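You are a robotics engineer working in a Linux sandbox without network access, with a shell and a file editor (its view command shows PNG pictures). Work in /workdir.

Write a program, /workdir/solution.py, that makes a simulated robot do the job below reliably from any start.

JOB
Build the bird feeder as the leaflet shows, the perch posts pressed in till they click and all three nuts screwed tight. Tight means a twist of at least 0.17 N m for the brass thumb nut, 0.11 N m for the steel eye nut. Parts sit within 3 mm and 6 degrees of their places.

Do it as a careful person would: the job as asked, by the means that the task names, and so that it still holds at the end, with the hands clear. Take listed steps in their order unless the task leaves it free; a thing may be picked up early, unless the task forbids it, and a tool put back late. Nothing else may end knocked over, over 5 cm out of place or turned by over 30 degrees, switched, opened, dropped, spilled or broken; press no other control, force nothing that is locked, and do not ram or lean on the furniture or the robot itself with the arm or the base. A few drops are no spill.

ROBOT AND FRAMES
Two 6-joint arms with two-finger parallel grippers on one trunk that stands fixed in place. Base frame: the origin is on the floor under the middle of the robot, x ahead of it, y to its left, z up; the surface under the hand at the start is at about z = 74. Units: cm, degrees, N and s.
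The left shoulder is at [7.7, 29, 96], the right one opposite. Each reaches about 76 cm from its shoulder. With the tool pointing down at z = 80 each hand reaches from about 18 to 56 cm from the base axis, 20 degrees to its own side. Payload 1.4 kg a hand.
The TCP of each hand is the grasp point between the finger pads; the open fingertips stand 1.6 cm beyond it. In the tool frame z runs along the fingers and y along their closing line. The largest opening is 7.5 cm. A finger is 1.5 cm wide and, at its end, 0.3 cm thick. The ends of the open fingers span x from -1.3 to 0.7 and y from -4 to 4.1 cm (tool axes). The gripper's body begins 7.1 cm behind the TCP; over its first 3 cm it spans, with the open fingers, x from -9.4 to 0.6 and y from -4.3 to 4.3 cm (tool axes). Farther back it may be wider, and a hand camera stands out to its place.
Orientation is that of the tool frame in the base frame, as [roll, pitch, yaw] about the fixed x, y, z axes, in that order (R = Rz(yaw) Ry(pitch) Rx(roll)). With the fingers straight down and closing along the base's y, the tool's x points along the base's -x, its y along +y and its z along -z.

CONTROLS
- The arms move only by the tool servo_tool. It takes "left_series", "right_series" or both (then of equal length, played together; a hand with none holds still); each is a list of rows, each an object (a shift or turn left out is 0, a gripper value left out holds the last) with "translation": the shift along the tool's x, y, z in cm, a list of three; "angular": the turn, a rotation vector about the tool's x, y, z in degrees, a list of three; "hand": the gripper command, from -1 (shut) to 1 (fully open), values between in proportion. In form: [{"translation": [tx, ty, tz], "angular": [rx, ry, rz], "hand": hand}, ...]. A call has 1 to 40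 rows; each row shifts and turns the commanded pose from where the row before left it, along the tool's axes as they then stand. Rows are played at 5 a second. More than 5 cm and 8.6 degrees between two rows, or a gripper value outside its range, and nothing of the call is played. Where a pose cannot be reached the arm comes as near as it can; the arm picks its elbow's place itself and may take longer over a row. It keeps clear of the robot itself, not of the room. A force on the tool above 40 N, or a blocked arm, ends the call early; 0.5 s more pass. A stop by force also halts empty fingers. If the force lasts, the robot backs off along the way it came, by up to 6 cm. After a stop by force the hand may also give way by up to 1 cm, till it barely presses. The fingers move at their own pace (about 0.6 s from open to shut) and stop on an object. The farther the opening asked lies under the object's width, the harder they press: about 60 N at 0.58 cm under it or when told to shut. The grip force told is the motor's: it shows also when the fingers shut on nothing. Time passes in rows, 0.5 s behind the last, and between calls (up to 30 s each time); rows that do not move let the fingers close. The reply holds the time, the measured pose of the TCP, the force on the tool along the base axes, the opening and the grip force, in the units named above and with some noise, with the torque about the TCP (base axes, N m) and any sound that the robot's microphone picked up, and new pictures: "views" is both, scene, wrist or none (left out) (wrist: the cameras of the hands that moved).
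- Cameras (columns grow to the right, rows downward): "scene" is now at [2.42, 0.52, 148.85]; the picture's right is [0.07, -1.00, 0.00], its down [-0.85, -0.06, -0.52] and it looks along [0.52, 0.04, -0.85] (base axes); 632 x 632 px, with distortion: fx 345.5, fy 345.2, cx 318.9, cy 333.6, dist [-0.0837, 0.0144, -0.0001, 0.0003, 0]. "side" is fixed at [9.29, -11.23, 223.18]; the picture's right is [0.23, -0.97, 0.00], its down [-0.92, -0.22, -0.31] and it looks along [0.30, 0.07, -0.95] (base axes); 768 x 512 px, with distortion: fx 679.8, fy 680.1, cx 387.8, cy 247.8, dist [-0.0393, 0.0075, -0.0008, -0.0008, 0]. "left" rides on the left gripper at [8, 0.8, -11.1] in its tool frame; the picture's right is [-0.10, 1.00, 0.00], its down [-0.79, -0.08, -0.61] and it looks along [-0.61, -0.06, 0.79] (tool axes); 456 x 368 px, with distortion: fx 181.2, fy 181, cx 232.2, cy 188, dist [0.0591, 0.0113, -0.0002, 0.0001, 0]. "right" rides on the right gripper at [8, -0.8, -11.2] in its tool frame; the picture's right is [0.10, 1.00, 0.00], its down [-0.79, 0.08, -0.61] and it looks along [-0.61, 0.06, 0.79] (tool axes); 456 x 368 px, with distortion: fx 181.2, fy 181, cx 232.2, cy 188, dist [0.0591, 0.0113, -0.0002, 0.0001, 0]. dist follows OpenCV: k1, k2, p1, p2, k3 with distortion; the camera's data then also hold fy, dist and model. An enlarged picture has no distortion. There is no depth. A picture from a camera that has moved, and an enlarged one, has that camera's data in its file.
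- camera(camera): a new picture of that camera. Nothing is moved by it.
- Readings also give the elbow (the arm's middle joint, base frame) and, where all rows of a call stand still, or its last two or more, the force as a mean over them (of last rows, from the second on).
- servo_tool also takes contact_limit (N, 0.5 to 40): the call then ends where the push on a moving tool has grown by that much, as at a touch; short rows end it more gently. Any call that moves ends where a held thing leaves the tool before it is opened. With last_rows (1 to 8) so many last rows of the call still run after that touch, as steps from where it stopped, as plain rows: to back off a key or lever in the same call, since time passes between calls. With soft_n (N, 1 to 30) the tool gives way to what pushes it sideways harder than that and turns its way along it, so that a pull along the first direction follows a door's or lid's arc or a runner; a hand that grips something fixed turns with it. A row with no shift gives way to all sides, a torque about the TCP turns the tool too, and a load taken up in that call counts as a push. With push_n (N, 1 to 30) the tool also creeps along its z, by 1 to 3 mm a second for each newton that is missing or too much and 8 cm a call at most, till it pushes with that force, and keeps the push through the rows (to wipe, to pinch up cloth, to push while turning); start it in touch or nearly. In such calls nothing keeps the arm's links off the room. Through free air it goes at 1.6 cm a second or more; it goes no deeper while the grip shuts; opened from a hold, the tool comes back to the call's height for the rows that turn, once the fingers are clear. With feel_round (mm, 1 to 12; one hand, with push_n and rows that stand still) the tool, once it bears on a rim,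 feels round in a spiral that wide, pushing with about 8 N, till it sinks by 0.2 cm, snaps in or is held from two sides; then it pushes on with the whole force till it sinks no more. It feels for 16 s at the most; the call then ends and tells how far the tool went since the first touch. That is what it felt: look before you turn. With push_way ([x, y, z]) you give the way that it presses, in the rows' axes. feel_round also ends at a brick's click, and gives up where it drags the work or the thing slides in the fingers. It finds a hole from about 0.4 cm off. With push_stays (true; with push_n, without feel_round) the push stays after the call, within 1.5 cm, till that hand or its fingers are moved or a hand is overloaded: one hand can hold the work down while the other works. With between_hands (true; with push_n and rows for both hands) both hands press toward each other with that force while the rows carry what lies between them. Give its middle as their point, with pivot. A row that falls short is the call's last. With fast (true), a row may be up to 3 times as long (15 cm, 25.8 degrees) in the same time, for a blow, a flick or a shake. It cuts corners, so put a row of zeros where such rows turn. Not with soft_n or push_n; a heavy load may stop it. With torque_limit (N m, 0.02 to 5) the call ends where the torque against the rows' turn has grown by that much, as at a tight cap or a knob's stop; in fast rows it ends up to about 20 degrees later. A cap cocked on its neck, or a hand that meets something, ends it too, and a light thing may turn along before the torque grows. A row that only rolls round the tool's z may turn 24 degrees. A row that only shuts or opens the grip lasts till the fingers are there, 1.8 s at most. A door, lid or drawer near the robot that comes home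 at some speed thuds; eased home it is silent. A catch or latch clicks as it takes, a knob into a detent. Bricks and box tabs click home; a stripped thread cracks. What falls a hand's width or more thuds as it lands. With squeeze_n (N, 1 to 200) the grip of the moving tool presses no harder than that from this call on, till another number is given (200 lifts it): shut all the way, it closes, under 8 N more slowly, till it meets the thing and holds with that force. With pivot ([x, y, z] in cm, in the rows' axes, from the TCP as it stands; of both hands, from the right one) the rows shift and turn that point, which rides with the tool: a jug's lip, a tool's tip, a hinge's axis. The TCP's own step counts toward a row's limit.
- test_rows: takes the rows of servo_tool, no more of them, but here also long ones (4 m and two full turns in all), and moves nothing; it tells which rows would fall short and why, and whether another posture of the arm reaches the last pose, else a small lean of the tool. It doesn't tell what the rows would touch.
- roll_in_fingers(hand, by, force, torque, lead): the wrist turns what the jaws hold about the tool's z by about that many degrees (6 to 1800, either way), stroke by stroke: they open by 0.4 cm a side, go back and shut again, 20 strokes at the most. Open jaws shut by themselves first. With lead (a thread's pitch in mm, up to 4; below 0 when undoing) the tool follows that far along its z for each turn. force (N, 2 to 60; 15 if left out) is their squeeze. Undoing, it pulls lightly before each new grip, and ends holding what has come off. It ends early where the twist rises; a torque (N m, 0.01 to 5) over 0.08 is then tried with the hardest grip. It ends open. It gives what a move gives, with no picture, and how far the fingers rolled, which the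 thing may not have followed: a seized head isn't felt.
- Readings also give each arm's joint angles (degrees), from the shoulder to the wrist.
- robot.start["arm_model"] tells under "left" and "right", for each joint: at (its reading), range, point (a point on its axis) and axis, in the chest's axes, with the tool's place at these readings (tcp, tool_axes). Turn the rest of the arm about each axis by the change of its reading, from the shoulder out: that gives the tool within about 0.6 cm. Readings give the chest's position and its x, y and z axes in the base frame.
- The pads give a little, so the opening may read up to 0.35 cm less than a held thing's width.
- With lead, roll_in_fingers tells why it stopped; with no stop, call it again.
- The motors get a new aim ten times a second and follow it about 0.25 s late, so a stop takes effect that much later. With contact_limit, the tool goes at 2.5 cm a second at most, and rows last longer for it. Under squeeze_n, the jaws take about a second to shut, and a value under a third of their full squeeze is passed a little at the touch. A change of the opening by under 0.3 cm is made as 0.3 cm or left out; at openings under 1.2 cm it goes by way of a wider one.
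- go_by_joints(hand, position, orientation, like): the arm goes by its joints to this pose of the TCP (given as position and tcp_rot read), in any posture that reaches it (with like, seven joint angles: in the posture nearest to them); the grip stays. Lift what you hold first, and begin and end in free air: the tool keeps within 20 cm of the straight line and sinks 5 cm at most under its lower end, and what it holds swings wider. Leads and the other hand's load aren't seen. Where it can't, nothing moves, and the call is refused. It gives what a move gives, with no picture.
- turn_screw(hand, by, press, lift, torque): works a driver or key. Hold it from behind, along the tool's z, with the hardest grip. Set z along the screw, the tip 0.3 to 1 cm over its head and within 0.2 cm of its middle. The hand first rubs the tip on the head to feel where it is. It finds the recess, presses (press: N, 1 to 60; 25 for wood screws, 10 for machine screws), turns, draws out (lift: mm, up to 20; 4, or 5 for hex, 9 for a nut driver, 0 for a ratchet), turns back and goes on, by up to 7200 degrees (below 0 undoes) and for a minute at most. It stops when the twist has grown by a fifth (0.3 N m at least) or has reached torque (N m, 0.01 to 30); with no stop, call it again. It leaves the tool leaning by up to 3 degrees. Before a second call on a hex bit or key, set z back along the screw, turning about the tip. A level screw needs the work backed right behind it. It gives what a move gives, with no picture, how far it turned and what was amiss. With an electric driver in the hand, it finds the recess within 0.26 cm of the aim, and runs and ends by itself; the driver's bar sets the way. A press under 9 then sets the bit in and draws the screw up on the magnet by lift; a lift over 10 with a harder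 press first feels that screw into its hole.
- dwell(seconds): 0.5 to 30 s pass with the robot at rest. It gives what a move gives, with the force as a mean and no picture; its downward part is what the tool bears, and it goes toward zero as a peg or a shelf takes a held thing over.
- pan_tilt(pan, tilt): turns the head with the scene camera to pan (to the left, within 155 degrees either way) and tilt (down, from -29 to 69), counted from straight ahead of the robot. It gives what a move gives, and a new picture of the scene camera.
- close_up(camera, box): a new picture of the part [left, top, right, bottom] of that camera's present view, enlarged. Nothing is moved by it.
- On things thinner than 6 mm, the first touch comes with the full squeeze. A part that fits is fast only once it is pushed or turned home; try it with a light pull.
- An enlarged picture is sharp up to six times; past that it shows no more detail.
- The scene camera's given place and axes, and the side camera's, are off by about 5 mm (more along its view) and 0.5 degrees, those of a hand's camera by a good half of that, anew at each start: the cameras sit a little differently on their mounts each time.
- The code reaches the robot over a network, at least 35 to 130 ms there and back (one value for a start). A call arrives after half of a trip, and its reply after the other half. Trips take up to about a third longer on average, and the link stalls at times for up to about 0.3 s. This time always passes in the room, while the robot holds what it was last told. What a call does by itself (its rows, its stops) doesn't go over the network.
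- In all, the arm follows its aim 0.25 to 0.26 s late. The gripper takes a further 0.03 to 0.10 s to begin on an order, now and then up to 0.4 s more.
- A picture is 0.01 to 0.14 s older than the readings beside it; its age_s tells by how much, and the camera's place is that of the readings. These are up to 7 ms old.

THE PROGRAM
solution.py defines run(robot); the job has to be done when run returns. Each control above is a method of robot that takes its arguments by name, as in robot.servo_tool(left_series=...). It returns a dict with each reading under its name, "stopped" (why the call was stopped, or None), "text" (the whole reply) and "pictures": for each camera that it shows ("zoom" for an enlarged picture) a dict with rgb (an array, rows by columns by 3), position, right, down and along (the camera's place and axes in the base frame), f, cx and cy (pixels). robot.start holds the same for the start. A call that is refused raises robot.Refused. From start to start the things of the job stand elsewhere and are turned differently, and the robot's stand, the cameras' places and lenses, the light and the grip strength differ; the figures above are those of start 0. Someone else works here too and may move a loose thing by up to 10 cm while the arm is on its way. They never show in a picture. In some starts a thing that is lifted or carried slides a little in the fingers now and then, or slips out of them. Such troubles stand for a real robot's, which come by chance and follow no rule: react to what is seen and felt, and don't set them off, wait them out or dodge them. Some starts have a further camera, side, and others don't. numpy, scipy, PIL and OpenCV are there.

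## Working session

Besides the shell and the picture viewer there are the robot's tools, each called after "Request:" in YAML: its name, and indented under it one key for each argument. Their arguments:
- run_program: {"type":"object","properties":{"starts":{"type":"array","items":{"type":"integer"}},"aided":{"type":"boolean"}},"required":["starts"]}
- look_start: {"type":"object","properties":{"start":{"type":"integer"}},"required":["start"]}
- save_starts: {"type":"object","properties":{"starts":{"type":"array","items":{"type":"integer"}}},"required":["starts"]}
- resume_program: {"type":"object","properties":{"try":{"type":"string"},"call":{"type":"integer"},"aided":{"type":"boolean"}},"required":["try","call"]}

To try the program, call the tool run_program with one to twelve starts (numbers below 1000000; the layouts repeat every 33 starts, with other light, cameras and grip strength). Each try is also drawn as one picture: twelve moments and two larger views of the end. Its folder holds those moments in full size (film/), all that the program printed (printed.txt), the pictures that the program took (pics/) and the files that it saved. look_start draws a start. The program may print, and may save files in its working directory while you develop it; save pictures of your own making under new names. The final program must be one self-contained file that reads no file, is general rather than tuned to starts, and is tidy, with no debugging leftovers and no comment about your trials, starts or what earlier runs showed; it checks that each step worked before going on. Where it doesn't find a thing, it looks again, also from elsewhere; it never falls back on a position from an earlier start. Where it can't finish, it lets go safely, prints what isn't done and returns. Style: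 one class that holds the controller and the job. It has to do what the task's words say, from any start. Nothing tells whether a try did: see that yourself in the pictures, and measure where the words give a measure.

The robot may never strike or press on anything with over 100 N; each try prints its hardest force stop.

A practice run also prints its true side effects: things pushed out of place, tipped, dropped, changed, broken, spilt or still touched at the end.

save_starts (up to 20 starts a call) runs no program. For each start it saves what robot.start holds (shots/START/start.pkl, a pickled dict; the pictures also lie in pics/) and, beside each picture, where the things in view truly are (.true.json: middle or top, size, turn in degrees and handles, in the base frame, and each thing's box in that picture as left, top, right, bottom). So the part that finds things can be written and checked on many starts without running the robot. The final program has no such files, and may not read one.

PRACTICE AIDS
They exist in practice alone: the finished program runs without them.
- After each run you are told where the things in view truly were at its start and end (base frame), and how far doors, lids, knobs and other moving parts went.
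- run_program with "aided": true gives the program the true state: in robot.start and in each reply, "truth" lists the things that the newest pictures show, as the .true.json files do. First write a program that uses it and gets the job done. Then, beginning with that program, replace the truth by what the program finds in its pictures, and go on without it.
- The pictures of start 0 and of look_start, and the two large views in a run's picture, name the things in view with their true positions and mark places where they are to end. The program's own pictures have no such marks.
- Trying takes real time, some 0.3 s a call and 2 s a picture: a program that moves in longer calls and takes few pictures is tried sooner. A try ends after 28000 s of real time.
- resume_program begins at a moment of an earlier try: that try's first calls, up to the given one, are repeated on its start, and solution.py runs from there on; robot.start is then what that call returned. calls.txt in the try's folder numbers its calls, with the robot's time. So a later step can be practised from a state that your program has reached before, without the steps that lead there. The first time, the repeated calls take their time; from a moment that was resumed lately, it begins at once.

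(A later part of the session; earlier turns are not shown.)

```bash
cd /workdir
cat src/55_fit_in.py
```

```text
    # ------------------------------------------------------------ fitting parts in

    def mates(self, name, place):
        """For each foot of a part at its place, the fitted part that it meets there."""
        others = [n for n in self.seat if kind(n) == MATES.get(kind(name))]
        return [min(others, key=lambda n: np.linalg.norm(self.seat[n][:2, 3] - foot[:2]))
                for foot in apply(place, PLACES[kind(name)].feet) if others]

    def followed(self, name, place):
        """A place on the floor, shifted and turned as the parts that it meets sit within their play."""
        mouths = apply(place, PLACES[kind(name)].feet + PLACES[kind(name)].rises[0] * UP)
        off = np.array([apply(self.value[n] @ inv(self.seat[n]), p) - p for n, p in zip(self.mates(name, place), mouths)])
        if not len(off):
            return place
        arm = mouths - mouths.mean(0)
        yaw = np.cross(arm, off)[:, 2].sum() / ((arm ** 2).sum() + 1)
        return shift(*np.clip(off.mean(0), -0.25, 0.25)) @ place @ turn(2, yaw / DEG)

    def over(self, name, place, height=0.0):
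        """The tool pose that holds a part some way above a place on the floor."""
        return self.pose('floor') @ shift(0, 0, height) @ self.followed(name, place) @ inv(self.value[name])

    def offsets(self, name, place):
        """How far the feet of a part are from where they belong: sideways, and each one's height."""
        feet = PLACES[kind(name)].feet
        off = apply(inv(self.pose('floor')) @ self.pose(name), feet) - apply(self.followed(name, place), feet)
        self.note('offsets', off.ravel())
        return np.linalg.norm(off[:, :2], axis=1).max(), off[:, 2]

    def sight(self, camera, name, place):
        """Takes close looks at a part over its place, and at what it meets there."""
        T, feet = self.pose(name), PLACES[kind(name)].feet
        others = ['floor'] + sorted(set(self.mates(name, place))) + ['bar'] * (kind(name) == 'thumb')
        seen = [self.inspect(camera, name, others, 2.5)]
        for foot in apply(T, feet) if camera in SIDE and np.ptp(feet[:, 0]) > 13 else []:
            ray = apply(inv(self.pose(self.eye(camera))), foot)
            if np.abs(ray[:2]).max() < 0.9 * ray[2]:
                picture = self.zoom(camera, [foot], 3.0)
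                seen.append([self.refit(picture, n) for n in others + [name]][-1])
        return any(seen) or seen[0]

    def watch(self, hand, name, place):
        """Follows the floor and a part at its place; a long part is also looked at from the head."""
        self.follow('floor')
        long = np.ptp(PLACES[kind(name)].feet[:, 0]) > 13
        seen = [self.sight(camera, name, place) for camera in ['scene'] * int(long) + [hand]]
        return any(seen) or seen[-1]

    def bring_over(self, hand, place, clear):
        """Carries a part to `clear` above the height at which it first meets its place."""
        name = self.held(hand)
        rise = PLACES[kind(name)].rises[0]
        self.park(OTHER[hand])
        self.follow('floor')
        self.hover(hand, self.over(name, place), rise + np.array([4, 2.5, 1.5]))
        self.follow('floor')
        self.look_around(hand)
        self.inspect(hand, name, sorted(set(self.mates(name, place))), 4)
        self.insist(self.glide(hand, self.over(name, place, rise + clear + 0.2), 1.5))
        self.sight('scene', name, place)
        self.sight(hand, name, place)

    def probe(self, hand, place, rise, stir, twist=0.0):
        """Lowers a part a little past the height `rise` above its place, stirring it as widely as given (cm,
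        degrees).  True if it felt no rim."""
        name, depth = self.held(hand), min(rise - 0.13, 0.8)

        def sunk():
            return rise - self.offsets(name, place)[1].mean()

        level, axis = shift(0, 0, sunk()) @ self.command[hand], self.value[name]
        shares = np.linspace(0, 1, 20 if stir or twist else 4)
        phases = self.rng.uniform(0, 7) + np.arange(len(shares)) * 60 * DEG
        way = [shift(stir * r * np.cos(a), stir * r * np.sin(a), z) @ level @ axis @ turn(2, twist * r * np.sin(a)) @ inv(axis)
               for r, a, z in zip(0.25 + 0.75 * shares, phases, -0.5 * shares)]
        self.insist(self.play({hand: [shift(0, 0, 0.1) @ level] + way + [shift(0, 0, -0.6) @ level]}))
        for _ in range(3):
            if self.reply[hand + '_force'][2] > 3.5 or sunk() > depth - 0.08:
                break
            self.insist(self.slide(hand, (sunk() - depth - 0.05) * UP, 0.15))
        self.note('probed', round(sunk(), 2), self.reply[hand + '_force'], self.reply[hand + '_ft_torque'])
        return sunk() - 0.025 * max(self.reply[hand + '_force'][2], 0) > depth - 0.18

    def lead_in(self, hand, place, rise, clear, on_rod):
        """Lowers a part into the mouth of a hole or groove, or onto a rod, `rise` above its place.  While
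        it bears on the rim, it is lifted and tried again, each time a little farther aside; a part that
        already rides on a rod is turned about it instead."""
        name = self.held(hand)
        reach, phase = max(np.abs(PLACES[kind(name)].feet).max(), 4), self.rng.uniform(0, 360)
        inward = -0.06 * np.sign(place[1, 3]) * (kind(name) == 'pane')    # the groove's inner lip slopes into it
        for attempt in range(9):
            x, y, _ = turn(2, phase + 137 * attempt)[:3, 0] * 0.095 * np.sqrt(max(attempt - 1, 0))
            yaw = self.rng.normal(0, 0.028 * attempt * (attempt > 1))
            if on_rod:
                T = self.pose(name)
                yaw = heading((inv(T) @ self.pose('floor') @ place)[:2, 0]) + 10 * yaw
                self.insist(self.glide(hand, shift(0, 0, rise + clear - self.offsets(name, place)[1].mean()) @ T @ turn(2, yaw) @ inv(self.value[name])))
                felt_in = self.probe(hand, place, rise, 0, 3 * (attempt > 0))
            else:
                aim = shift(x, y + inward, 0) @ place @ turn(2, 0.5 * yaw / reach / DEG)
                self.home_in(hand, lambda: self.over(name, aim, rise + clear), 0.13, 3)
                felt_in = self.probe(hand, place, rise, 0.3 * (attempt % 3 < 2))
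            if felt_in:
                self.watch(hand, name, place)
                aside, heights = self.offsets(name, place)
                if heights.max() < rise - 0.25 and np.ptp(heights) < 0.7 and aside < 0.7:
                    return
            self.insist(self.slide(hand, (rise + clear + 0.1 - self.offsets(name, place)[1].min()) * UP, 0.45))
            self.watch(hand, name, place)
        raise Trouble(f'{name} does not go in')

    def lower(self, hand, place, height):
        """Takes a part that has been led in down to some height above its place; where it sticks, it is
        eased off and set square."""
        name, sticks = self.held(hand), 0
        for most in [1.5] + [4] * 12:
            left = self.offsets(name, place)[1].mean() - height
            if left < 0.25:
                return
            stopped = self.slide(hand, -min(left, most) * self.pose('floor')[:3, 2], 0.5, contact_limit=7)
            self.note('lowered', stopped, self.reply[hand + '_force'])
            if self.offsets(name, place)[1].mean() - height < 0.25 + 0.2 * bool(stopped) and left < 1.5:
                return
            if stopped:
                self.insist(self.slide(hand, 0.4 * UP, 0.4))
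                self.watch(hand, name, place)
                self.insist(self.nudge(hand, self.over(name, place, self.offsets(name, place)[1].mean()), 0.3))
            else:
                self.follow('floor')
                self.inspect('scene' if kind(name) == 'pane' else hand, name, ['floor'], 2.5)
            aside, heights = self.offsets(name, place)
            sticks += bool(stopped)
            if sticks > 4 or np.ptp(heights) > 1 or aside > 0.7:
                break
        raise Trouble(f'{name} jams')

    def fit_in(self, hand, target):
        """Puts the part that a hand holds into the feeder, at a pose in the room, and checks its seat."""
        name, clicks = self.held(hand), self.clicks
        place, rises = inv(self.pose('floor')) @ target, PLACES[kind(name)].rises
        seat = self.nearest_alike(name, min(self.free_places(name), key=lambda T: apart(T, place)[0]), place)
        if kind(name) in NUTS:
            return self.start_nut(hand, seat)
        clear = 0.65 if kind(name) == 'pane' else 0.3
        self.bring_over(hand, place, clear)
        for rise, below in zip(rises, rises[1:] + [-0.3]):
            self.lead_in(hand, place, rise, clear, rise < rises[0])
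            self.lower(hand, place, below + 0.4)
        self.let_go(hand, 'floor')
        self.lift(hand)
        self.check_seat(hand, name, seat)
        self.seated(name, seat, spread((0.06, 0.06, 0.04), 0.3))
        if kind(name) == 'post' and self.clicks > clicks:
            self.fast.add(name)

    def check_seat(self, hand, name, seat):
        """Makes sure that a part that was let go has sunk into its place."""
        def there():
            aside, heights = self.offsets(name, seat)
            play = dict(pan=0.65, pane=0.85).get(kind(name), 0.45)    # the height of a thin rim is hard to see
            return max(aside, heights.max()) < play and np.ptp(heights) < 0.5 and tilt(inv(seat) @ self.value[name]) < 9

        seen = [self.watch(hand, name, seat)]
        self.note('left at', seen, there())
        if seen[0] and there():
            return
        self.park(hand)
        self.loosen(name, spread((0.1, 0.1, 0.2), 1.5))
        seen.append(self.sight('scene', name, seat))
        self.note('left at', seen, there())
        if there() and (True in seen or False not in seen):
            return
        picture, left = self.zoom('scene', apply(self.pose(name), self.shape(name)['corners']), 2.5), self.value[name]
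        as_left = self.fit(picture, name)['score']
        self.enter(name, self.followed(name, seat), spread(0.05, 0.3), 'floor')
        as_seated = self.fit(picture, name)
        self.note('as seated', as_left, as_seated['score'], as_seated['moved'])
        if as_seated['score'] > max(as_left - 0.04, 0.58) and as_seated['moved'] < 0.25:
            return
        self.enter(name, left, spread(0.15, 1.5), 'floor')
        if True not in seen:
            self.forget(name)
        raise Trouble(f'{name} does not sit in its place')

    # ------------------------------------------------------------ posts and nuts

    def press_post(self, name):
        """Takes a post from above and presses it down till it clicks."""
        G = (shift(0, 0, 3.1) @ turn(2, np.arange(0, 360, 15))[:, None] @ turn(1, 180 + np.arange(-30, 31, 5))).reshape(-1, 4, 4)
        move = self.best_hold(name, (G, np.full(len(G), 1.59), 3 * (1 + G[:, 2, 2])), self.obstacles([name]))
        if not move:
            raise Trouble(f'{name} is out of reach')
        hand, clicks = move['hand'], self.clicks
        self.close_on(move)
        start = self.command[hand]
        for _ in range(16):
            stopped = self.slide(hand, -0.35 * UP, 0.18)
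            self.note('press', self.reading[hand][:3, 3], self.reply[hand + '_force'], self.clicks - clicks)
            if self.clicks > clicks or stopped or self.reply[hand + '_force'][2] > 34:
                break
        self.play({hand: straight(self.command[hand], start, 0.7)})
        self.grip(hand, 3.0)
        self.lift(hand)
        if self.clicks > clicks:
            self.fast.add(name)
        elif self.setbacks < 2:
            raise Trouble(f'{name} does not click')

    def stroke(self, hand, name, place, G):
        """The widest stroke that a hand can make about a nut's place at the grasp G: gives the place turned
        to the middle of the stroke, and half its span."""
        tools = self.pose('floor') @ shift(0, 0, 0.3) @ place @ turn(2, np.arange(0, 360, 5)) @ G
        fingers, body = self.clearances(hand, tools, WRENCH[kind(name)][0], self.obstacles([name]))
        runs = run_lengths((joint_room(self.angles_for(hand, tools)) > 4) & (fingers > 0.03) & (body > 0.5))
        runs *= joint_room(self.angles_for(hand, shift(0, 0, 3.3) @ tools)) > 2    # it comes and leaves at the start
        half = 2.5 * (runs.max() - 1)
        return place @ turn(2, 5 * runs.argmax() - half), half

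    def swing(self, hand, name, place, G, angle, heights, pace, **options):
        """Takes the tool round a nut's place to an angle, and from one height to another, in rows of `pace`
        degrees.  Gives whether a twist stopped it, and how far it turned clockwise."""
        axis = self.pose('floor') @ self.followed(name, place)

        def now():
            return heading((inv(axis) @ self.pose(hand) @ inv(G))[:2, 0])

        start = now()
        count = 2 + int(abs(angle - start) / pace)
        way = [self.commanded(hand, axis @ shift(0, 0, z) @ turn(2, a) @ G)
               for a, z in zip(np.linspace(start, angle, count)[1:], np.linspace(*heights, count)[1:])]
        stopped = self.play({hand: way}, fast=pace > 5, **options)
        self.note('swung', stopped, round(start), round(now()), self.reply[hand + '_force'], self.reply[hand + '_ft_torque'], self.width[hand])
        if stopped and 'torque' not in stopped:
            raise Trouble(stopped)
        return bool(stopped), start - now()

    def start_nut(self, hand, seat):
        """Sets the nut that a hand holds on its thread and gives it a first stroke."""
        name = self.held(hand)
        rise = PLACES[kind(name)].rises[0]
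        place, half = self.stroke(hand, name, seat, inv(self.value[name]))
        if half < 45:
            raise Trouble(f'there is no room to turn {name}')
        self.bring_over(hand, place @ turn(2, half), 0.2)
        for attempt in range(7):
            aim = shift(*self.rng.normal(0, 0.025 * attempt, 2)) @ place @ turn(2, half)
            self.home_in(hand, lambda: self.over(name, aim, rise + 0.2), 0.07)
            self.sight(hand, name, place)
            self.home_in(hand, lambda: self.over(name, aim, rise + 0.15), 0.08, 2)
            self.insist(self.slide(hand, (rise - 0.5 - self.offsets(name, place)[1][0]) * UP, 0.15))
            self.watch(hand, name, place)
            G = inv(self.value[name])
            self.swing(hand, name, place, G, -half, (rise - 0.4, rise - 0.45), 8, torque_limit=0.15)
            self.watch(hand, name, place)
            aside, (height,) = self.offsets(name, place)
            if (aside < 0.25 and height < rise - 0.2) or self.holds_fast(hand):
                self.leave_in(hand, seat)
                self.swing(hand, name, place, G, half, (rise - 0.3, rise + 0.2), 22)
                return self.lift(hand)
            self.swing(hand, name, place, G, half, (rise + 0.3, rise + 0.3), 8)
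        raise Trouble(f'{name} does not find its thread')

    def tighten(self, name):
        """Turns a nut down its thread with quick strokes till it bears, and then slowly till it is tight."""
        opening, pinch, twist = WRENCH[kind(name)]
        leans = {lean: shift(0, 0, pinch) @ turn(1, 180 + lean) @ shift(0.1, 0, -1) for lean in (0, 10, -10, 20, -20)}
        hand, lean, place, half = max(((h, lean, *self.stroke(h, name, self.seat[name], G)) for h in SIDE for lean, G in leans.items()),
                                      key=lambda option: option[3] - 0.8 * abs(option[1]))
        self.note('stroke', hand, lean, half)
        if half < 55:
            raise Trouble(f'there is no room to turn {name}')
        G, bears = leans[lean], name in self.fast

        def height():
            return self.offsets(name, place)[1][0]

        def start():
            """The fingers take the eye square: by the faces of its ring, or by its rim."""
            return half - (half - heading((inv(place) @ self.value[name])[:2, 0])) % 90 * (name == 'eye')

        def tool():
            return self.pose('floor') @ self.followed(name, place) @ shift(0, 0, height()) @ turn(2, half) @ G

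        self.park(OTHER[hand])
        self.hover(hand, tool(), (5, 4, 3), opening)
        self.look_around(hand)
        self.watch(hand, name, place)
        self.insist(self.glide(hand, tool(), 1.0))
        self.swing(hand, name, place, G, start(), (height(), height()), 22)
        for _ in range(int(2400 / half)):
            if self.watch(hand, name, place) is False and not self.inspect('scene', name):
                raise Trouble(f'{name} is not on its thread')
            z, stops = height() - 0.12 * (height() > 0.55), 0
            self.grip(hand, 0, 50 if bears else 15)
            if bears:
                turned, end = 0, max(start() - 60, -half)
                while bears and stops < 3:
                    bears, more = self.swing(hand, name, place, G, end, (z, z), 3, torque_limit=twist)
                    turned, stops = turned + more, stops + bears * (1 + (more < 2.5))
            else:
                bears, turned = self.swing(hand, name, place, G, -half, (z, z - PITCH * half / 180), 22, torque_limit=0.15)
            self.value[name] = self.value[name] @ shift(0, 0, -PITCH * turned / 360) @ turn(2, -turned)
            self.loosen(name, spread((0.02, 0.02, 0.05), (0.3, 0.3, 4)))
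            self.grip(hand, opening)
            self.swing(hand, name, place, G, half if stops >= 3 else start(), (height(), height()), 22)
            if stops >= 3:
                self.fast.add(name)
                return self.lift(hand)
        raise Trouble(f'{name} does not get tight')
```

```bash
cd /workdir; cat src/70_job.py; cat > tools/mv.sh <<'E'
#!/bin/bash
# mv.sh RUN FROM TO : moves
awk -v a=$2 -v b=$3 '/^[0-9]/ {p=($1>=a && $1<=b); if (p) printf "\n%s", $0; next} p {sub(/^ +/," "); printf "%s", $0}' runs/$1/moves.txt | sed -E "s/ \([0-9.]+\) / /; s/servo_tool //; s/\{\} //; s/, /,/g; s/; the commanded pose (is now the measured one|now lies on the row's line,as far along as the tool got)//; s/the force on the tool changed by as much as was asked/touch/" | cut -c1-${W:-220}; echo
E
chmod +x tools/mv.sh; tools/mv.sh 044_start63 1205 1300
```

```text
    # ------------------------------------------------------------ the job

    def begin(self):
        """Parks the arms and finds the things from the head."""
        self.insist(self.play({h: self.joint_way(h, [PARK]) for h in SIDE}))
        self.lens['scene'] = self.call('pan_tilt', pan=0, tilt=58)['pictures']['scene']
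        self.enter('scene', camera_pose(self.lens['scene']), spread((0.5, 0.5, 0.9), 0.5))
        for _ in range(3):
            picture = self.survey()
            self.learn_table(picture)
            self.search(picture, THINGS)
            self.note('survey', picture)
            if 'floor' in self.things:
                return self.learn_extent(picture)
        raise Trouble('the floor is not to be seen')

    def learn_hands(self):
        """Lets each hand look at the table, which tells the errors of its readings."""
        for hand, s in SIDE.items():
            self.travel(hand, shift(30, 22 * s, 96) @ turn(2, -25 * s) @ turn(1, 165), 7.5)
            self.look_around(hand)
            self.learn_fingers(hand)
            self.look_around(hand)
            self.park(hand)

    def install(self, sort):
        """Takes one more part of a kind into the feeder, if need be by way of the table."""
        for name in filter(None, map(self.held, SIDE)):
            if self.destination(self.carrier(name), self.fitting_goal(name)) is None and tilt(self.pose(name)) > 45 and sort != 'post':
                self.hand_over(self.carrier(name))
            return self.deliver(name, self.fitting_goal(name))
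        if not self.free_places(sort):
            return None
        if not self.loose_parts(sort):
            self.hunt([n for n in THINGS if kind(n) == sort and n not in self.seat])
        names = sorted(self.loose_parts(sort), key=lambda n: (self.parent[n] != 'floor', self.pose(n)[0, 3] * (-1 if sort == 'pane' else 1)))
        self.bring_floor_in_reach(names[0])
        for helps in range(9):
            move = next(filter(None, map(self.plan, names[:1] if sort == 'pane' else names)), None)
            self.note('move', move)
            names = [move['name'] if move else names[0]]
            if (not move or (move['cost'] > 4 and helps < 3)) and self.make_way(names[0]) and names[0] in self.things:
                continue
            if not move or names[0] not in self.things:
                break
            self.carry_out(move)
            if move['goal']['fits']:
                return None
        raise Trouble(f'{names[0]} cannot be brought to its place')

    def fasten(self, name):
        if name in self.seat:
            (self.press_post if kind(name) == 'post' else self.tighten)(name)

    def get_clear(self, hand):
        """After a setback: frees a hand from what it touches."""
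        if not self.held(hand) and self.reply[hand + '_finger_force'] > 5:
            self.grip(hand, min(self.width[hand] + 1.2, 7.5))
        if np.abs(self.angles[hand] - PARK).max() > 3:
            with contextlib.suppress(Trouble):
                self.lift_out(hand)

    def recover(self, keep):
        """Puts things in order after a setback.  A part that is held is put down, unless `keep` is its kind."""
        for hand in SIDE:
            self.get_clear(hand)
        self.take_stock()
        for name in filter(None, map(self.held, SIDE)):
            if kind(name) != keep:
                self.set_aside(name)

    def persist(self, task, *arguments, tries=8):
        """Does a task; after each setback it recovers and tries again."""
        for self.setbacks in range(tries):
            try:
                if self.setbacks:
                    again = task == self.install and (self.setbacks % 2 or arguments == ('pane',))
                    self.recover(arguments[0] if again else None)
                task(*arguments)
                self.note('snap', task.__name__, arguments)
                return
            except (Trouble, ArithmeticError, LookupError, ValueError, cv2.error) as trouble:
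                self.note('setback', trouble)
                last = trouble
        raise Trouble(last)

    def attempt(self, task, *arguments):
        """Does a task that the feeder can do without; if it fails, only puts things in order."""
        try:
            self.persist(task, *arguments, tries=4)
        except Trouble as trouble:
            print('Left undone:', trouble)
            self.persist(self.recover, None)

    def assemble(self):
        """Goes through the leaflet's steps, leaving out what is done."""
        for sort in PLACES:
            if self.free_places(sort) and sort in ('post', 'end'):
                self.attempt(self.centre_floor if sort == 'post' else self.fetch_from_behind)
            for _ in range(2 * len(PLACES[sort].poses)):
                for name in [n for n in self.seat if kind(n) == sort and sort in FASTENED and n not in self.fast]:
                    self.persist(self.fasten, name)
                if self.free_places(sort):
                    self.persist(self.install, sort)
            if sort == 'thumb' and 'eye' not in self.fast:    # the second nut may have eased the first
                self.persist(self.fasten, next(n for n in self.seat if kind(n) == sort))

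    def undone(self):
        """What is still missing of the job, in words."""
        missing = [f'{len(self.free_places(sort))} x {sort} not fitted' for sort in PLACES if self.free_places(sort)]
        return missing + [f'{n} not fastened' for n in self.seat if kind(n) in FASTENED and n not in self.fast]

    def wind_up(self):
        """Sets down what is held and takes both hands away, as far as that can be done."""
        for hand in SIDE:
            with contextlib.suppress(Trouble):
                self.get_clear(hand)
                if self.held(hand):
                    self.set_aside(self.held(hand))
            with contextlib.suppress(Trouble):
                self.park(hand)

    def build(self):
        try:
            self.begin()
            self.persist(self.learn_hands)
            for _ in range(2):
                if self.undone():
                    self.assemble()
                    self.persist(self.take_stock)
        except Trouble as trouble:
            print('Stopped:', trouble)
        self.wind_up()
        if self.home:
            with contextlib.suppress(Trouble):
                self.attempt(self.put_back)
            self.wind_up()
        print('Not done: ' + '; '.join(self.undone()) if self.undone() else 'The bird feeder is built.')


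def run(robot):
    FeederBuilder(robot).build()

1206 1411.7 {'squeeze_n': 15} rows[1] l p[40.28,9.56,94.52] F[-0.1,-0.1,-0.9] M[0.03,0.03,-0.02] w3.2 f15.4 lag l 0.07 0.17
1207 1414.1 {'fast': True,'torque_limit': 0.15} rows[9] l p[40.38,9.72,94.61] F[2.6,-1.4,2.1] M[0.03,0.03,0.01] w3.2 f15.4 lag l 0.35 0.88
1208 1415.0 rows[1] l p[40.19,9.67,94.56] F[-1.0,0.8,0.2] M[0.02,-0.01,0.02] w4.3 f0.0 lag l 0.18 0.47
1209 1417.5 {'fast': True} rows[9] l p[40.11,9.59,94.33] F[-2.9,1.5,-1.4] M[-0.03,-0.02,-0.04] w4.3 f0.1 lag l 0.19 0.26
1212 1419.6 {'squeeze_n': 15} rows[1] l p[40.17,9.5,94.37] F[-0.5,-0.4,0.2] M[0.05,0.01,-0.01] w3.2 f14.2 lag l 0.10 0.24
1213 1422.0 {'fast': True,'torque_limit': 0.15} rows[9] l p[40.38,9.67,94.53] F[3.1,-2.0,0.5] M[0.09,0.06,0.04] w3.2 f14.3 lag l 0.33 0.98
1214 1422.9 rows[1] l p[40.17,9.63,94.49] F[0.1,-0.1,0.3] M[0.01,-0.01,0.0] w4.3 f0.2 lag l 0.14 0.23
1215 1425.3 {'fast': True} rows[9] l p[40.12,9.58,94.37] F[-2.1,0.2,-0.3] M[-0.07,-0.02,-0.04] w4.3 f0.1 lag l 0.14 0.30
1218 1427.4 {'squeeze_n': 15} rows[1] l p[40.23,9.55,94.41] F[1.6,-0.8,1.3] M[0.03,0.04,0.01] w3.2 f15.4 lag l 0.05 0.35
1219 1429.8 {'fast': True,'torque_limit': 0.15} rows[9] l p[40.33,9.67,94.54] F[2.9,-1.7,1.8] M[0.08,0.08,0.03] w3.2 f15.4 lag l 0.26 0.97
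1220 1430.8 rows[1] l p[40.16,9.76,94.44] F[-0.8,1.1,-0.1] M[0.01,0.02,-0.01] w4.3 f0.0 lag l 0.20 0.40
1221 1433.3 {'fast': True} rows[9] l p[40.18,9.64,94.26] F[-3.0,0.9,-1.2] M[0.01,0.01,-0.05] w4.3 f0.2 lag l 0.16 0.11
1224 1435.4 {'squeeze_n': 15} rows[1] l p[40.27,9.58,94.33] F[1.7,-1.3,1.0] M[0.1,0.03,-0.02] w3.2 f12.9 lag l 0.07 0.25
1225 1437.8 {'fast': True,'torque_limit': 0.15} rows[9] l p[40.35,9.68,94.39] F[1.9,-0.9,2.1] M[0.02,0.05,0.04] w3.2 f12.8 lag l 0.30 0.63
1226 1438.8 rows[1] l p[40.27,9.69,94.35] F[1.6,0.4,-0.4] M[-0.02,-0.02,0.02] w4.3 f0.0 lag l 0.24 0.69
1227 1441.1 {'fast': True} rows[9] l p[40.2,9.54,94.28] F[3.3,-1.8,1.5] M[0.02,0.02,-0.01] w4.3 f0.1 lag l 0.04 0.27
1230 1443.2 {'squeeze_n': 15} rows[1] l p[40.24,9.59,94.28] F[1.0,-1.8,1.1] M[0.08,0.02,-0.01] w3.2 f14.8 lag l 0.07 0.24
1231 1445.6 {'fast': True,'torque_limit': 0.15} rows[9] l p[40.32,9.65,94.36] F[1.3,-0.1,3.3] M[-0.05,0.04,0.05] w3.2 f15.1 lag l 0.26 0.94
1232 1446.5 rows[1] l p[40.17,9.69,94.32] F[0.8,-1.1,-0.3] M[0.04,0.02,-0.03] w4.3 f0.1 lag l 0.16 0.63
1233 1448.9 {'fast': True} rows[9] l p[40.19,9.68,94.07] F[2.3,-1.0,0.5] M[0.0,0.01,-0.01] w4.3 f0.1 lag l 0.23 0.34
1236 1451.0 {'squeeze_n': 15} rows[1] l p[40.24,9.54,94.14] F[-1.9,0.5,0.1] M[-0.04,-0.04,0.01] w3.2 f13.4 lag l 0.08 0.24
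1237 1453.4 {'fast': True,'torque_limit': 0.15} rows[9] l p[40.31,9.65,94.28] F[2.1,-2.0,1.6] M[-0.03,0.03,0.05] w3.2 f12.5 lag l 0.23 0.83
1238 1454.4 rows[1] l p[40.18,9.7,94.24] F[0.6,-0.9,0.3] M[-0.03,-0.03,0.02] w4.3 f0.1 lag l 0.16 0.61
1239 1456.8 {'fast': True} rows[9] l p[40.22,9.63,94.09] F[2.2,-1.9,0.0] M[0.0,-0.02,0.0] w4.3 f0.0 lag l 0.14 0.14
1242 1458.8 {'squeeze_n': 15} rows[1] l p[40.25,9.58,94.07] F[-1.1,0.9,-0.8] M[-0.03,-0.02,0.01] w3.2 f15.3 lag l 0.12 0.24
1243 1460.4 {'fast': True,'torque_limit': 0.15} rows[9] l p[40.04,9.59,93.98] F[-0.5,0.7,0.4] M[0.01,0.0,0.01] w2.19 f1.3 stopped in row 4 (left hand): the held thing left the tool lag l 0.00 0.00
1244 1461.8 rows[4] l p[39.91,9.61,97.92] F[-2.5,1.8,-0.7] M[0.02,-0.03,0.0] w0.0 f25.4 lag l 0.12 0.23
1245 1462.5 go_by_joints {'hand': 'left','position': [39.91,9.61,97.92],'like': [31.3,37.1,0.0,54.9,84.8,89.1,-5.8],'orientation': [-179.39999999999998,3.2000000000000046,142.9]} rows[0] l p[39.93,9.61,97.94] F[-2.3,0.4,
1246 1468.0 rows[23] l p[-5.62,50.21,89.0] F[0.6,0.9,0.6] M[-0.04,0.0,0.02] w0.0 f25.6 lag l 0.11 0.24
1256 1476.2 rows[21] l p[40.37,9.58,99.32] F[-1.3,0.7,-0.8] M[-0.01,0.01,-0.03] w4.23 f0.0 lag l 0.05 0.42
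1260 1478.6 rows[5] l p[40.35,9.57,94.46] F[0.5,0.3,0.1] M[-0.01,0.08,0.0] w4.23 f0.1 lag l 0.09 0.25
1261 1479.8 {'fast': True} rows[3] l p[40.31,9.61,94.31] F[1.4,-0.7,0.2] M[0.02,0.01,0.0] w4.23 f0.0 lag l 0.20 0.54
1264 1481.8 {'squeeze_n': 15} rows[1] l p[40.32,9.59,94.22] F[-1.3,0.8,0.2] M[-0.08,-0.04,0.02] w3.22 f9.8 lag l 0.18 0.39
1265 1483.4 {'fast': True,'torque_limit': 0.15} rows[9] l p[40.02,9.68,93.92] F[-0.1,-0.2,0.1] M[0.0,-0.03,0.01] w1.93 f0.0 stopped in row 5 (left hand): the held thing left the tool lag l 0.00 0.00
1266 1484.8 rows[4] l p[40.07,9.72,97.91] F[-3.3,1.9,-1.6] M[0.01,-0.02,0.02] w0.0 f1.3 lag l 0.07 0.22
1267 1485.5 go_by_joints {'hand': 'left','position': [40.07,9.72,97.91],'like': [32.6,36.9,0.0,55.3,84.9,89.3,-19.0],'orientation': [179.70000000000002,2.9000000000000106,128.4]} rows[0] l p[40.08,9.71,97.93] F[0.0,0.7,-
1268 1491.1 rows[24] l p[-5.46,50.08,88.92] F[0.4,-0.4,0.2] M[-0.05,0.0,-0.01] w0.0 f1.5 lag l 0.16 0.31
1278 1499.5 rows[22] l p[40.36,9.72,99.47] F[1.1,-0.1,0.8] M[-0.01,0.03,-0.01] w4.3 f0.1 lag l 0.15 0.37
1282 1501.9 rows[5] l p[40.23,9.59,94.74] F[-0.5,0.4,0.5] M[0.0,-0.01,-0.05] w4.3 f0.0 lag l 0.15 0.38
1283 1503.2 {'fast': True} rows[3] l p[40.13,9.55,94.46] F[1.8,-0.7,1.0] M[0.02,-0.04,0.02] w4.3 f0.1 lag l 0.05 0.21
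1286 1505.2 {'squeeze_n': 15} rows[1] l p[40.22,9.47,94.47] F[-0.1,0.3,-0.4] M[-0.04,-0.07,0.02] w3.2 f15.6 lag l 0.09 0.27
1287 1507.4 {'fast': True,'torque_limit': 0.15} rows[9] l p[40.11,9.48,94.02] F[-1.0,-0.2,-0.4] M[0.01,0.0,-0.02] w1.36 f0.4 stopped in row 4 (left hand): the held thing left the tool lag l 0.00 0.00
1288 1508.8 rows[4] l p[40.59,9.2,97.35] F[-3.1,1.5,-16.4] M[0.01,0.01,-0.02] w0.6 f50.7 lag l 0.89 1.12
1289 1509.5 go_by_joints {'hand': 'left','position': [40.59,9.2,97.35],'like': [31.4,37.7,0.0,55.2,82.8,89.1,-6.5],'orientation': [-179.6,4.400000000000007,142.1]} rows[0] l p[41.18,8.78,96.6] F[-2.5,2.6,-15.5] M[0.02,-0
1290 1514.9 rows[23] l p[-6.47,53.94,88.92] F[2.4,8.8,-10.0] M[0.02,0.05,-0.01] w0.62 f50.7 heard: pop lag l 3.92 9.23
1291 1515.7 go_by_joints {'hand': 'left','position': [-6.47,53.94,88.92],'like': [-119.7,0.2,0.0,124.7,41.5,86.7,1.3],'orientation': [-176.4,13.5,-58.9]} rows[0] l p[-6.45,54.41,88.66] F[0.2,2.8,-13.3] M[-0.12,-0.01,-0.0
1292 1517.1 rows[4] l p[-6.59,53.82,88.83] F[-0.8,11.4,-10.3] M[0.05,0.01,-0.01] w0.62 f50.5 lag l 3.83 8.92
```

```bash
cd /workdir; for r in 044_start33 044_start38 044_start49 044_start58 044_start60 044_start61 044_start62 044_start63 041_start59 041_start57 041_start56 041_start55; do echo "== $r"; awk '/MOVE eye/ {p=1} p && /swung|stroke|SETBACK/' runs/$r/out.txt | grep -vE "swung None.* 4\.[0-9]+$" | sed -E 's/stopped in row [0-9]+ \([a-z]+ hand\): //; s/; the commanded[^0-9-]*/ /; s/the torque [a-z ]+/TQ /; s/\[\(.*//; s/, /,/g' | awk '{a[NR]=$0} END {for(i=1;i<=NR;i++) if (a[i] !~ /swung None/ || i<4 || a[i+1] !~ /swung None/) print a[i]}' | cut -c1-130 | head -16; done
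```

```text
== 044_start33
#1428 1612s swung None 85 -84 [2.9,-1.0,5.2] [0.13,0.11,0.09] 0.61
#1433 1618s stroke left -10 75.0
#1443 1626s swung None 16 -75 [-2.3,2.1,-0.3] [0.01,0.0,0.02] 3.19
#1569 1776s swung None 16 -74 [-0.8,1.0,0.2] [0.01,0.02,0.18] 0.65
#1575 1783s swung the held thing left the tool 15 -33 [-2.6,-0.5,0.8] [-0.01,-0.01,0.02] 0.61
#1575 1783s SETBACK the held thing left the tool 2968),('tighten',2660),('swing',2593)]
#1588 1793s stroke left -10 75.0
#1598 1810s swung None 17 -74 [1.8,-1.5,4.4] [-0.05,-0.02,0.19] 0.68
#1604 1817s swung the held thing left the tool 16 -33 [2.5,-2.2,3.2] [0.05,0.06,0.0] 0.61
#1604 1817s SETBACK the held thing left the tool 2968),('tighten',2660),('swing',2593)]
#1617 1828s stroke left -10 75.0
#1627 1847s swung None 15 -74 [3.4,-3.0,-0.2] [0.05,0.03,0.14] 0.65
#1633 1853s swung the held thing left the tool 16 -32 [-0.2,0.8,-0.4] [-0.03,-0.04,-0.01] 1.37
#1633 1853s SETBACK the held thing left the tool 2968),('tighten',2660),('swing',2593)]
#1710 1894s SETBACK the floor is not to be seen 
#1720 1901s SETBACK the floor is not to be seen 
== 044_start38
#1268 1606s SETBACK the fingers missed eye 
#1348 1721s swung None 72 -72 [3.0,-1.1,4.1] [0.03,0.0,0.0] 0.63
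#1353 1726s stroke left -20 80.0
#1489 1884s swung None 15 -80 [-4.7,3.1,0.0] [-0.04,-0.03,0.05] 0.63
#1495 1890s swung the held thing left the tool 8 -47 [-0.7,0.2,0.8] [0.05,0.04,-0.01] 1.7
#1495 1890s SETBACK the held thing left the tool 2968),('tighten',2660),('swing',2593)]
#1498 1895s SETBACK the held thing left the tool 2982),('take_stock',1535),('park',2142),('go',2112),('insist',2132)]
#1511 1905s stroke left -10 85.0
#1521 1924s swung TQ 21 -84 [0.0,-0.5,0.1] [0.04,0.02,0.08] 0.63
#1527 1930s swung TQ 6 -2 [1.6,-1.2,1.5] [0.03,-0.03,-0.05] 3.15
#1528 1931s swung TQ -2 -3 [1.9,-0.9,1.5] [-0.01,0.05,-0.04] 3.15
== 044_start49
#1192 1356s swung None 103 -102 [1.1,-0.4,5.5] [-0.01,0.04,0.07] 0.59
#1197 1361s stroke left 0 117.5
#1207 1373s swung None 68 -117 [-0.7,-2.3,7.2] [0.0,0.03,-0.01] 0.67
#1261 1458s swung None 61 -117 [1.8,-1.9,-0.6] [0.03,-0.07,0.05] 0.67
#1267 1468s swung TQ 65 -86 [-2.0,1.4,0.6] [-0.01,0.0,-0.05] 0.65
#1273 1474s swung TQ 92 92 [1.6,-1.0,2.1] [0.01,0.03,0.01] 0.59
#1274 1475s swung TQ 92 92 [0.1,-0.5,0.4] [0.03,0.01,0.07] 0.59
== 044_start58
#1311 1562s SETBACK a part slipped out of the fingers 
#1370 1634s swung None 75 -75 [1.8,0.6,10.2] [-0.12,0.02,0.04] 0.63
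#1375 1638s stroke right -20 77.5
#1511 1795s swung None 10 -77 [-2.7,-2.5,-1.2] [0.12,0.11,0.03] 0.65
#1517 1802s swung the held thing left the tool 15 -78 [-3.4,-2.7,0.0] [-0.01,-0.01,0.03] 0.63
#1517 1802s SETBACK the held thing left the tool 2968),('tighten',2660),('swing',2593)]
#1530 1811s stroke right -20 77.5
#1540 1829s swung the held thing left the tool 12 -74 [2.2,1.5,0.6] [-0.22,0.29,-0.01] 0.72
#1540 1829s SETBACK the held thing left the tool 2968),('tighten',2660),('swing',2593)]
#1543 1834s SETBACK the held thing left the tool 2982),('take_stock',1535),('park',2142),('go',2112),('insist',2132)]
#1556 1842s stroke right -10 70.0
#1566 1859s swung the held thing left the tool 29 -43 [2.9,3.5,2.2] [-0.06,0.05,0.01] 0.61
#1566 1859s SETBACK the held thing left the tool 2968),('tighten',2660),('swing',2593)]
#1579 1868s stroke right -10 70.0
#1589 1885s swung the held thing left the tool 30 -31 [2.7,2.3,0.8] [-0.03,0.0,-0.01] 1.37
#1589 1885s SETBACK the held thing left the tool 2968),('tighten',2660),('swing',2593)]
== 044_start60
#1289 1620s swung None 115 -115 [0.0,0.6,3.6] [-0.16,0.29,0.04] 0.61
#1294 1626s stroke left 0 117.5
#1304 1637s swung None 68 -117 [-0.2,0.5,2.0] [-0.1,0.09,0.06] 0.65
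#1358 1725s swung None 67 -117 [0.2,-0.2,1.8] [-0.07,0.04,0.04] 0.68
#1364 1734s swung TQ 58 -61 [-1.7,2.0,0.3] [-0.03,-0.02,-0.07] 0.65
#1370 1739s swung TQ 33 32 [1.9,-0.8,0.8] [-0.01,-0.06,-0.06] 3.13
#1371 1740s swung TQ 32 32 [0.7,0.2,-0.2] [-0.02,0.02,-0.07] 3.13
== 044_start61
#1124 1301s swung None 45 -45 [-3.9,1.7,-2.0] [-0.13,-0.14,0.03] 0.61
#1132 1309s stroke left 0 117.5
#1142 1319s swung None 32 -117 [2.1,-0.7,4.1] [0.03,0.05,0.04] 0.68
#1202 1413s swung None 59 -117 [1.5,-0.2,1.6] [-0.06,0.07,0.05] 0.65
#1208 1422s swung TQ 68 -56 [-1.2,1.1,0.1] [0.01,0.01,-0.07] 0.65
#1214 1427s swung TQ 29 26 [-0.5,-0.6,0.3] [-0.09,0.01,-0.11] 3.13
#1215 1428s swung TQ 26 25 [-0.2,-0.2,1.0] [-0.11,-0.03,-0.05] 3.13
== 044_start62
#1240 1566s swung None 112 -112 [1.3,0.7,4.8] [-0.16,-0.05,0.05] 0.61
#1245 1572s stroke left 0 117.5
#1255 1583s swung None 68 -117 [-1.1,-1.2,7.4] [-0.07,-0.04,0.04] 0.65
#1309 1671s swung None 63 -117 [0.9,-3.0,2.9] [0.04,-0.04,0.05] 0.61
#1315 1682s swung TQ 62 -95 [1.5,-0.7,-0.5] [0.0,0.04,-0.08] 0.68
#1321 1689s swung TQ 85 82 [3.1,-0.4,2.6] [-0.05,0.03,-0.01] 0.61
#1322 1690s swung TQ 82 82 [2.0,-1.8,1.6] [0.03,0.01,-0.01] 0.61
== 044_start63
#1159 1358s swung None 50 -50 [-11.1,5.8,1.1] [-0.1,-0.2,0.04] 0.62
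#1167 1365s stroke left 0 117.5
#1177 1375s swung None 107 -117 [2.4,-0.4,0.3] [0.06,0.01,0.03] 3.2
#1237 1453s swung None 64 -117 [2.1,-2.0,1.6] [-0.03,0.03,0.05] 3.2
#1243 1460s swung the held thing left the tool 64 -8 [-0.5,0.7,0.4] [0.01,0.0,0.01] 2.19
#1243 1460s SETBACK the held thing left the tool 2968),('tighten',2660),('swing',2593)]
#1255 1468s stroke left 0 117.5
#1265 1483s swung the held thing left the tool 64 -22 [-0.1,-0.2,0.1] [0.0,-0.03,0.01] 1.93
#1265 1483s SETBACK the held thing left the tool 2968),('tighten',2660),('swing',2593)]
#1277 1491s stroke left 0 117.5
#1287 1507s swung the held thing left the tool 68 -8 [-1.0,-0.2,-0.4] [0.01,0.0,-0.02] 1.36
#1287 1507s SETBACK the held thing left the tool 2968),('tighten',2660),('swing',2593)]
#1363 1546s SETBACK the floor is not to be seen 
#1373 1554s SETBACK the floor is not to be seen 
#1382 1554s SETBACK the floor is not to be seen 
#1391 1554s SETBACK the floor is not to be seen 
== 041_start59
#1197 1429s swung None 95 -95 [1.1,-2.5,6.3] [0.03,0.05,0.05] 0.62
#1202 1435s stroke left -10 97.5
#1212 1445s swung None 92 -97 [1.5,-1.5,2.2] [-0.08,0.01,0.02] 0.64
#1266 1531s swung None 84 -98 [-3.8,0.7,-0.3] [0.04,-0.13,0.01] 0.62
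#1272 1540s swung TQ 81 -75 [-0.7,0.5,-0.7] [0.02,0.01,-0.11] 0.67
#1278 1545s swung TQ 17 16 [-0.7,0.1,0.0] [0.03,-0.01,-0.06] 3.15
#1279 1546s swung TQ 16 15 [0.7,-2.0,-0.2] [-0.02,-0.04,-0.05] 3.15
== 041_start57
== 041_start56
#1214 1424s swung None 70 -68 [-13.5,11.6,18.5] [-0.15,-0.31,-0.05] 0.64
#1225 1437s stroke right -20 75.0
#1237 1462s swung None 35 -75 [1.1,-0.9,0.0] [0.04,0.01,0.04] 0.66
#1363 1612s swung None 14 -75 [-2.8,-2.4,-0.2] [0.08,-0.05,0.03] 3.21
#1369 1619s swung TQ 16 -7 [0.3,0.6,1.0] [-0.01,-0.04,0.27] 0.69
#1375 1624s swung TQ -5 -5 [0.9,0.8,2.1] [0.01,0.02,-0.09] 0.6
#1376 1625s swung TQ -5 -6 [1.2,-0.1,1.5] [0.0,0.12,0.01] 0.6
== 041_start55
#1110 1383s swung None 88 -87 [0.6,1.3,2.2] [-0.06,0.21,0.04] 0.61
#1115 1388s stroke left -10 80.0
#1125 1397s swung None 15 -80 [0.5,0.2,2.3] [0.03,0.0,0.03] 3.2
#1245 1542s swung None 8 -79 [1.3,0.0,0.9] [0.06,0.0,0.02] 3.2
#1251 1551s swung TQ 12 -75 [-1.3,1.4,0.9] [0.03,-0.02,-0.14] 0.65
#1257 1557s swung TQ 16 13 [-0.6,0.2,-0.6] [0.03,-0.03,-0.13] 3.16
#1258 1558s swung TQ 13 11 [0.6,0.7,0.0] [-0.04,0.02,-0.07] 3.16
```

```bash
cd /workdir; cat src/27_grips.py; grep -n -A14 "'eye'\|eye=" src/10_shapes.py | head -50
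```

```text
# ---------------------------------------------------------------- grips and places

def along(offsets, z, width, penalty):
    return [((u * s, 0, z), Y, width, penalty * u) for u in offsets for s in ((1, -1) if u else (1,))]


# Where each kind may be pinched: point, closing axis, width, and how much worse that is than the best.
GRIPS = dict(pan=along((0, 2, 3.5, 4.7), 1.45, 3.96, 0.1) + [((u, 0, 1.3), X, 0.15, 1.6) for u in (5.63, -5.63)]
             + [((0, v, 1.3), Y, 0.15, 2.0) for v in (1.91, -1.91)],
             wedge=along((0, 2, 3.5, 4.7), 1.35, 3.94, 0.12),
             post=[((0, 0, z), X, 1.59, 0) for z in (1.75, 2.1)] + [((0, 0, 2.03), UP, 4.05, 0.6), ((0, 0, 0.4), X, 0.99, 4), ((0, 0, 3.55), X, 0.79, 4)],
             rail=along((0, 2.5, 5), 0.6, 1.8, 0.15), cup=[((0, 0, 2.35), X, 4.82, 0)],
             roof=along((0, 2, 4.5), 5.15, 2.4, 0.5), bar=along((0, 2.5, 4.5), 0.5, 1.98, 0.15),
             end=[((0, 0, 11.3), X, 1.79, 0)] + [((0, y, 10), X, 1.79, 0.2) for y in (2.6, -2.6)],
             pane=along((0, 2.5, 4.5), 6.8, 0.3, 0.12), thumb=[((0, 0, 0.95), X, 2.46, 0)],
             eye=[((0, 0, 3.2), Y, 0.66, 0), ((0, 0, 0.55), X, 2.0, 0), ((0, 0, 2.15), UP, 4.3, 2)]
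             + [((0, 0, 2.69), turn(1, a)[:3, 0], 3.22, 1.5) for a in (0, 20, -20, 40, -40)],
             holder=along((0, 2, 4), 0.8, 3.4, 0.1), rack=[((u, 0, 1.3), X, 0.86, 0) for u in (12.03, -12.03)],
             floor=[((0, v, 1.35), Y, 2.48, 0) for v in (8.26, -8.26)] + [((u, 0, 1.35), X, 1.05, 0) for u in (14.48, -14.48)])
HOLLOW = dict(floor=0.97, rack=0.6)    # how high the bottoms of their recesses are
# For turning a nut: the fingers' opening, the height of their pinch, and the twist (N m) to end with.
WRENCH = dict(thumb=(3.3, 1.1, 0.26), eye=(4.3, 2.8, 0.19))
PITCH = 0.1

# Points of the pads (x, z) that may take the pinch, the best first, each with its cost.
PAD = np.array([(-0.1, 0.2), (-0.1, 0.5), (-0.1, 0.8), (0.2, 0.8), (-0.5, 0.8), (-0.1, 1.05), (0.2, 1.05), (-0.45, 1.05),
                (-0.1, 1.25), (0.25, 1.25), (-0.45, 1.25), (0.35, 1.38)])
PAD = np.c_[PAD, 0.8 * PAD[:, 1] + 0.5 * np.abs(PAD[:, 0] + 0.1) + 3 * np.maximum(PAD[:, 1] - 1.1, 0)]


def fitting(poses, keep_above, rises, x=0.0, y=0.0):
    return Fitting(poses, keep_above, rises, np.unique([(x, y, 0), (-x, -y, 0)], axis=0))


# For each kind, in the leaflet's order: its places on the floor, the height on the part that fingers must stay above there,
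# the heights above the place at which it meets a hole, rod or groove, and its points that meet them.
Fitting = collections.namedtuple('Fitting', 'poses keep_above rises feet')
PLACES = dict(wedge=fitting([shift(0, 0, 0.97)], 0.8, [0.73], 5.7),
              pan=fitting([shift(0, v, 0.97) for v in (4.9, -4.9)], 0.8, [0.73], 5.7),
              post=fitting([shift(u, v, 0.97) for u in (10, -10) for v in (8.2, -8.2)], 0.78, [0.73]),
              rail=fitting([shift(0, v, 3.74) for v in (8.2, -8.2)], 0, [1.28], 10),
              cup=fitting([shift(u, 0, 0.97) for u in (11.8, -11.8)], 0.8, [0.73]),
              end=fitting([turn(2, a) @ shift(-7.4, 0, 0.97) for a in (0, 180)], 1.4, [15.93, 0.73], 0, 4.4),
              pane=fitting([shift(0, v, 3.97) for v in (3.39, -3.39)], 1.4, [8.0], 6.9),
              roof=fitting([shift(0, 0, 9.77)], 4.45, [3.43], 7.4), bar=fitting([shift(0, 0, 15.27)], 0, [1.63], 7.4),
              thumb=fitting([shift(u, 0, 16.06) for u in (7.4, -7.4)], 0.3, [0.84]), eye=fitting([shift(0, 0, 16.06)], 0, [0.8]))


def alike(name):
    """The turns that leave a thing looking the same."""
    return turn(2, np.arange(0, 360, 15 if kind(name) in ROUND else SHAPES[kind(name)]['headings']))


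def grasps(name, planes, pads=PAD):
    """Tool poses in a part's frame, each as deep as some planes (normal, height) under the fingers allow;
    with their widths and costs."""
    found, planes = [], planes + [(UP, PLACES['roof'].keep_above)] * (name == 'roof')
    for point, y, width, cost in GRIPS[kind(name)]:
        z = unit(np.cross(y, Y if abs(y[1]) < 0.5 else X))
        sides = alike(name) if kind(name) in ROUND and not y[2] else turn(2, [0, 180])[:2 - bool(y[2])]
        G = shift(*point) @ sides @ frame(np.c_[np.cross(y, z), y, z], np.zeros(3))
        G = (np.concatenate([G, G @ turn(2, 180)]) if y[2] else G)[:, None] @ turn(1, np.arange(0, 360, 5))
        G = G.reshape(-1, 1, 4, 4) @ np.array([shift(-x, 0, -z) for x, z, _ in pads])
        fine = np.ones(G.shape[:2], bool)
        for normal, height in planes:
            lean = np.abs(G[..., :3, 1] @ normal)
            lowest = (carried(G.reshape(-1, 4, 4), FINGER_CORNERS * [1, 0, 1]) @ normal).min(1).reshape(fine.shape)
            lowest -= np.where(lean > 0.45, lean * (width / 2 + 0.85), 0)
            fine &= (lowest > height + 0.13) & (G[..., :3, 2] @ normal < -0.4) & ((lean < 0.2) | ((lean > 0.45) & (name == 'wedge')))
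        costs = np.where(fine, cost + pads[:, 2], np.inf)
        found += [(g[c.argmin()], width, c.min()) for g, c in zip(G, costs) if c.min() < np.inf]
    return [np.array(column) for column in zip(*found)] or [np.zeros((0, 4, 4)), np.zeros(0), np.zeros(0)]


def slanted(T, widths, pinch_height, skews, tips):
    """Tool poses turned about the vertical and tipped sideways against their grasps, which a light part
    follows as the fingers shut; with the openings that they need and their costs."""
    skew, tip = (a.ravel() for a in np.meshgrid(skews, tips))
    facing = turn(2, heading(T[:, :3, 1].T) - 90)
    facing[:, :3, 3] = carried(T, np.array([[0, 0, 1.0]]))[:, 0]
    S = facing[:, None] @ turn(2, skew) @ turn(0, tip) @ (inv(facing) @ T)[:, None]
    a, b = np.abs(skew) * DEG, np.abs(tip) * DEG
    openings = np.minimum(widths[:, None] / np.cos(a) / np.cos(b) + 2.0 * np.tan(a) + 1.1, 7.5)
    lowest = (S[..., 2, :3] @ (FINGER_CORNERS * [1, 0, 1]).T).min(-1) + S[..., 2, 3]
    rise = np.maximum(TABLE + 0.12 - lowest + np.abs(S[..., 2, 1]) * (openings / 2 + 0.3), 0) * (b > 0)
    S[..., 2, 3] += rise
    catches = ((b == 0) | (lowest + rise < pinch_height - 0.15)) & ((a == 0) | (widths[:, None] < 4))
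    return S, openings, np.where(catches, 3.5 * a + 8 * b + (a + b > 0), np.inf)


def some_rows(stances, chosen):
    return dict(stances, **{key: stances[key][chosen] for key in ('poses', 'widths', 'cost', 'checked')})


def run_lengths(fine):
    """For each entry along the last axis, how many entries in a row are true from it backward, round the end."""
    return np.cumprod([np.roll(fine, k, -1) for k in range(fine.shape[-1])], 0).sum(0)


def ground_under(T, height=TABLE):
    """A level plane of the room as (normal, height) in the frame of a thing at T."""
    return T[2, :3], height - T[2, 3]


def lies_sunk(name, T):
    """Whether a small part at T lies deep in a pan or in a recess of the floor."""
    heights = apply(T, SHAPES[kind(name)]['corners'])[:, 2] - TABLE
    return kind(name) in ('post',) + NUTS and 0.5 < heights.min() < 1.35 and heights.max() < 3.2


def bed_of(name, T):
    """The level that the fingers must stay above when they take a part at T, in its frame."""
    lowest = apply(T, SHAPES[kind(name)]['corners'])[:, 2].min()
    return ground_under(T, TABLE if lowest < TABLE + 0.5 else lowest if lies_sunk(name, T) else max(lowest, TABLE + 1.7))
244:              thumb=thumb_shape(), eye=eye_shape(), rack=rack_shape(), holder=holder_shape(), leaflet=leaflet_shape(),
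245-              rod=rod_shape())
246-ROUND = ('post', 'cup', 'thumb', 'rod')
247:NUTS = ('thumb', 'eye')
248-for _kind, _shape in SHAPES.items():
249-    _shape['headings'] = 1 if _kind in ROUND else dict(end=360, leaflet=70).get(_kind, 180)
250-
251-# The ways in which a kind can rest, as turns about its x and y; the first is how it is laid out.
252-RESTS = dict(pan=[(0, 0), (180, 0), (90, 0)], wedge=[(0, 0), (137, 0), (90, 0)], post=[(90, 0), (0, 0), (180, 0)],
253-             rail=[(0, 0), (90, 0)], cup=[(0, 0), (180, 0), (90, 0)], pane=[(0, 0), (90, 0)],
254-             end=[(0, 0), (0, 90), (0, -90), (90, 0)], roof=[(0, 0), (142, 0)], bar=[(0, 0), (131, 0), (90, 0)],
255:             thumb=[(0, 0), (180, 0), (90, 0)], eye=[(101, 0), (0, 0)])
256-
257-# Mean and spread of each material's tones, counted from the table's.
258-COLOURS = dict(wood=((-0.15, 0.85, 0.0), (0.45, 0.25, 0.11)), pale=((0.05, 0.36, 0.05), (0.45, 0.16, 0.08)),
259-               brass=((0.1, 0.9, 0.28), (0.5, 0.35, 0.13)), drab=((-0.35, 0.2, 0.0), (0.5, 0.12, 0.06)),
260-               green=((-0.4, -0.1, 0.48), (0.45, 0.16, 0.2)), blue=((-0.5, -0.9, 0.0), (0.5, 0.35, 0.15)),
261-               glass=((0.0, -0.22, 0.07), (0.4, 0.14, 0.07)), steel=((0.15, -0.1, 0.0), (0.6, 0.13, 0.07)),
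262-               paper=((0.2, -0.05, 0.0), (0.4, 0.15, 0.08)))
263-
264-
265-def kind(name):
266-    return name.split()[0]
267-
268-
269-def rests(name):
```

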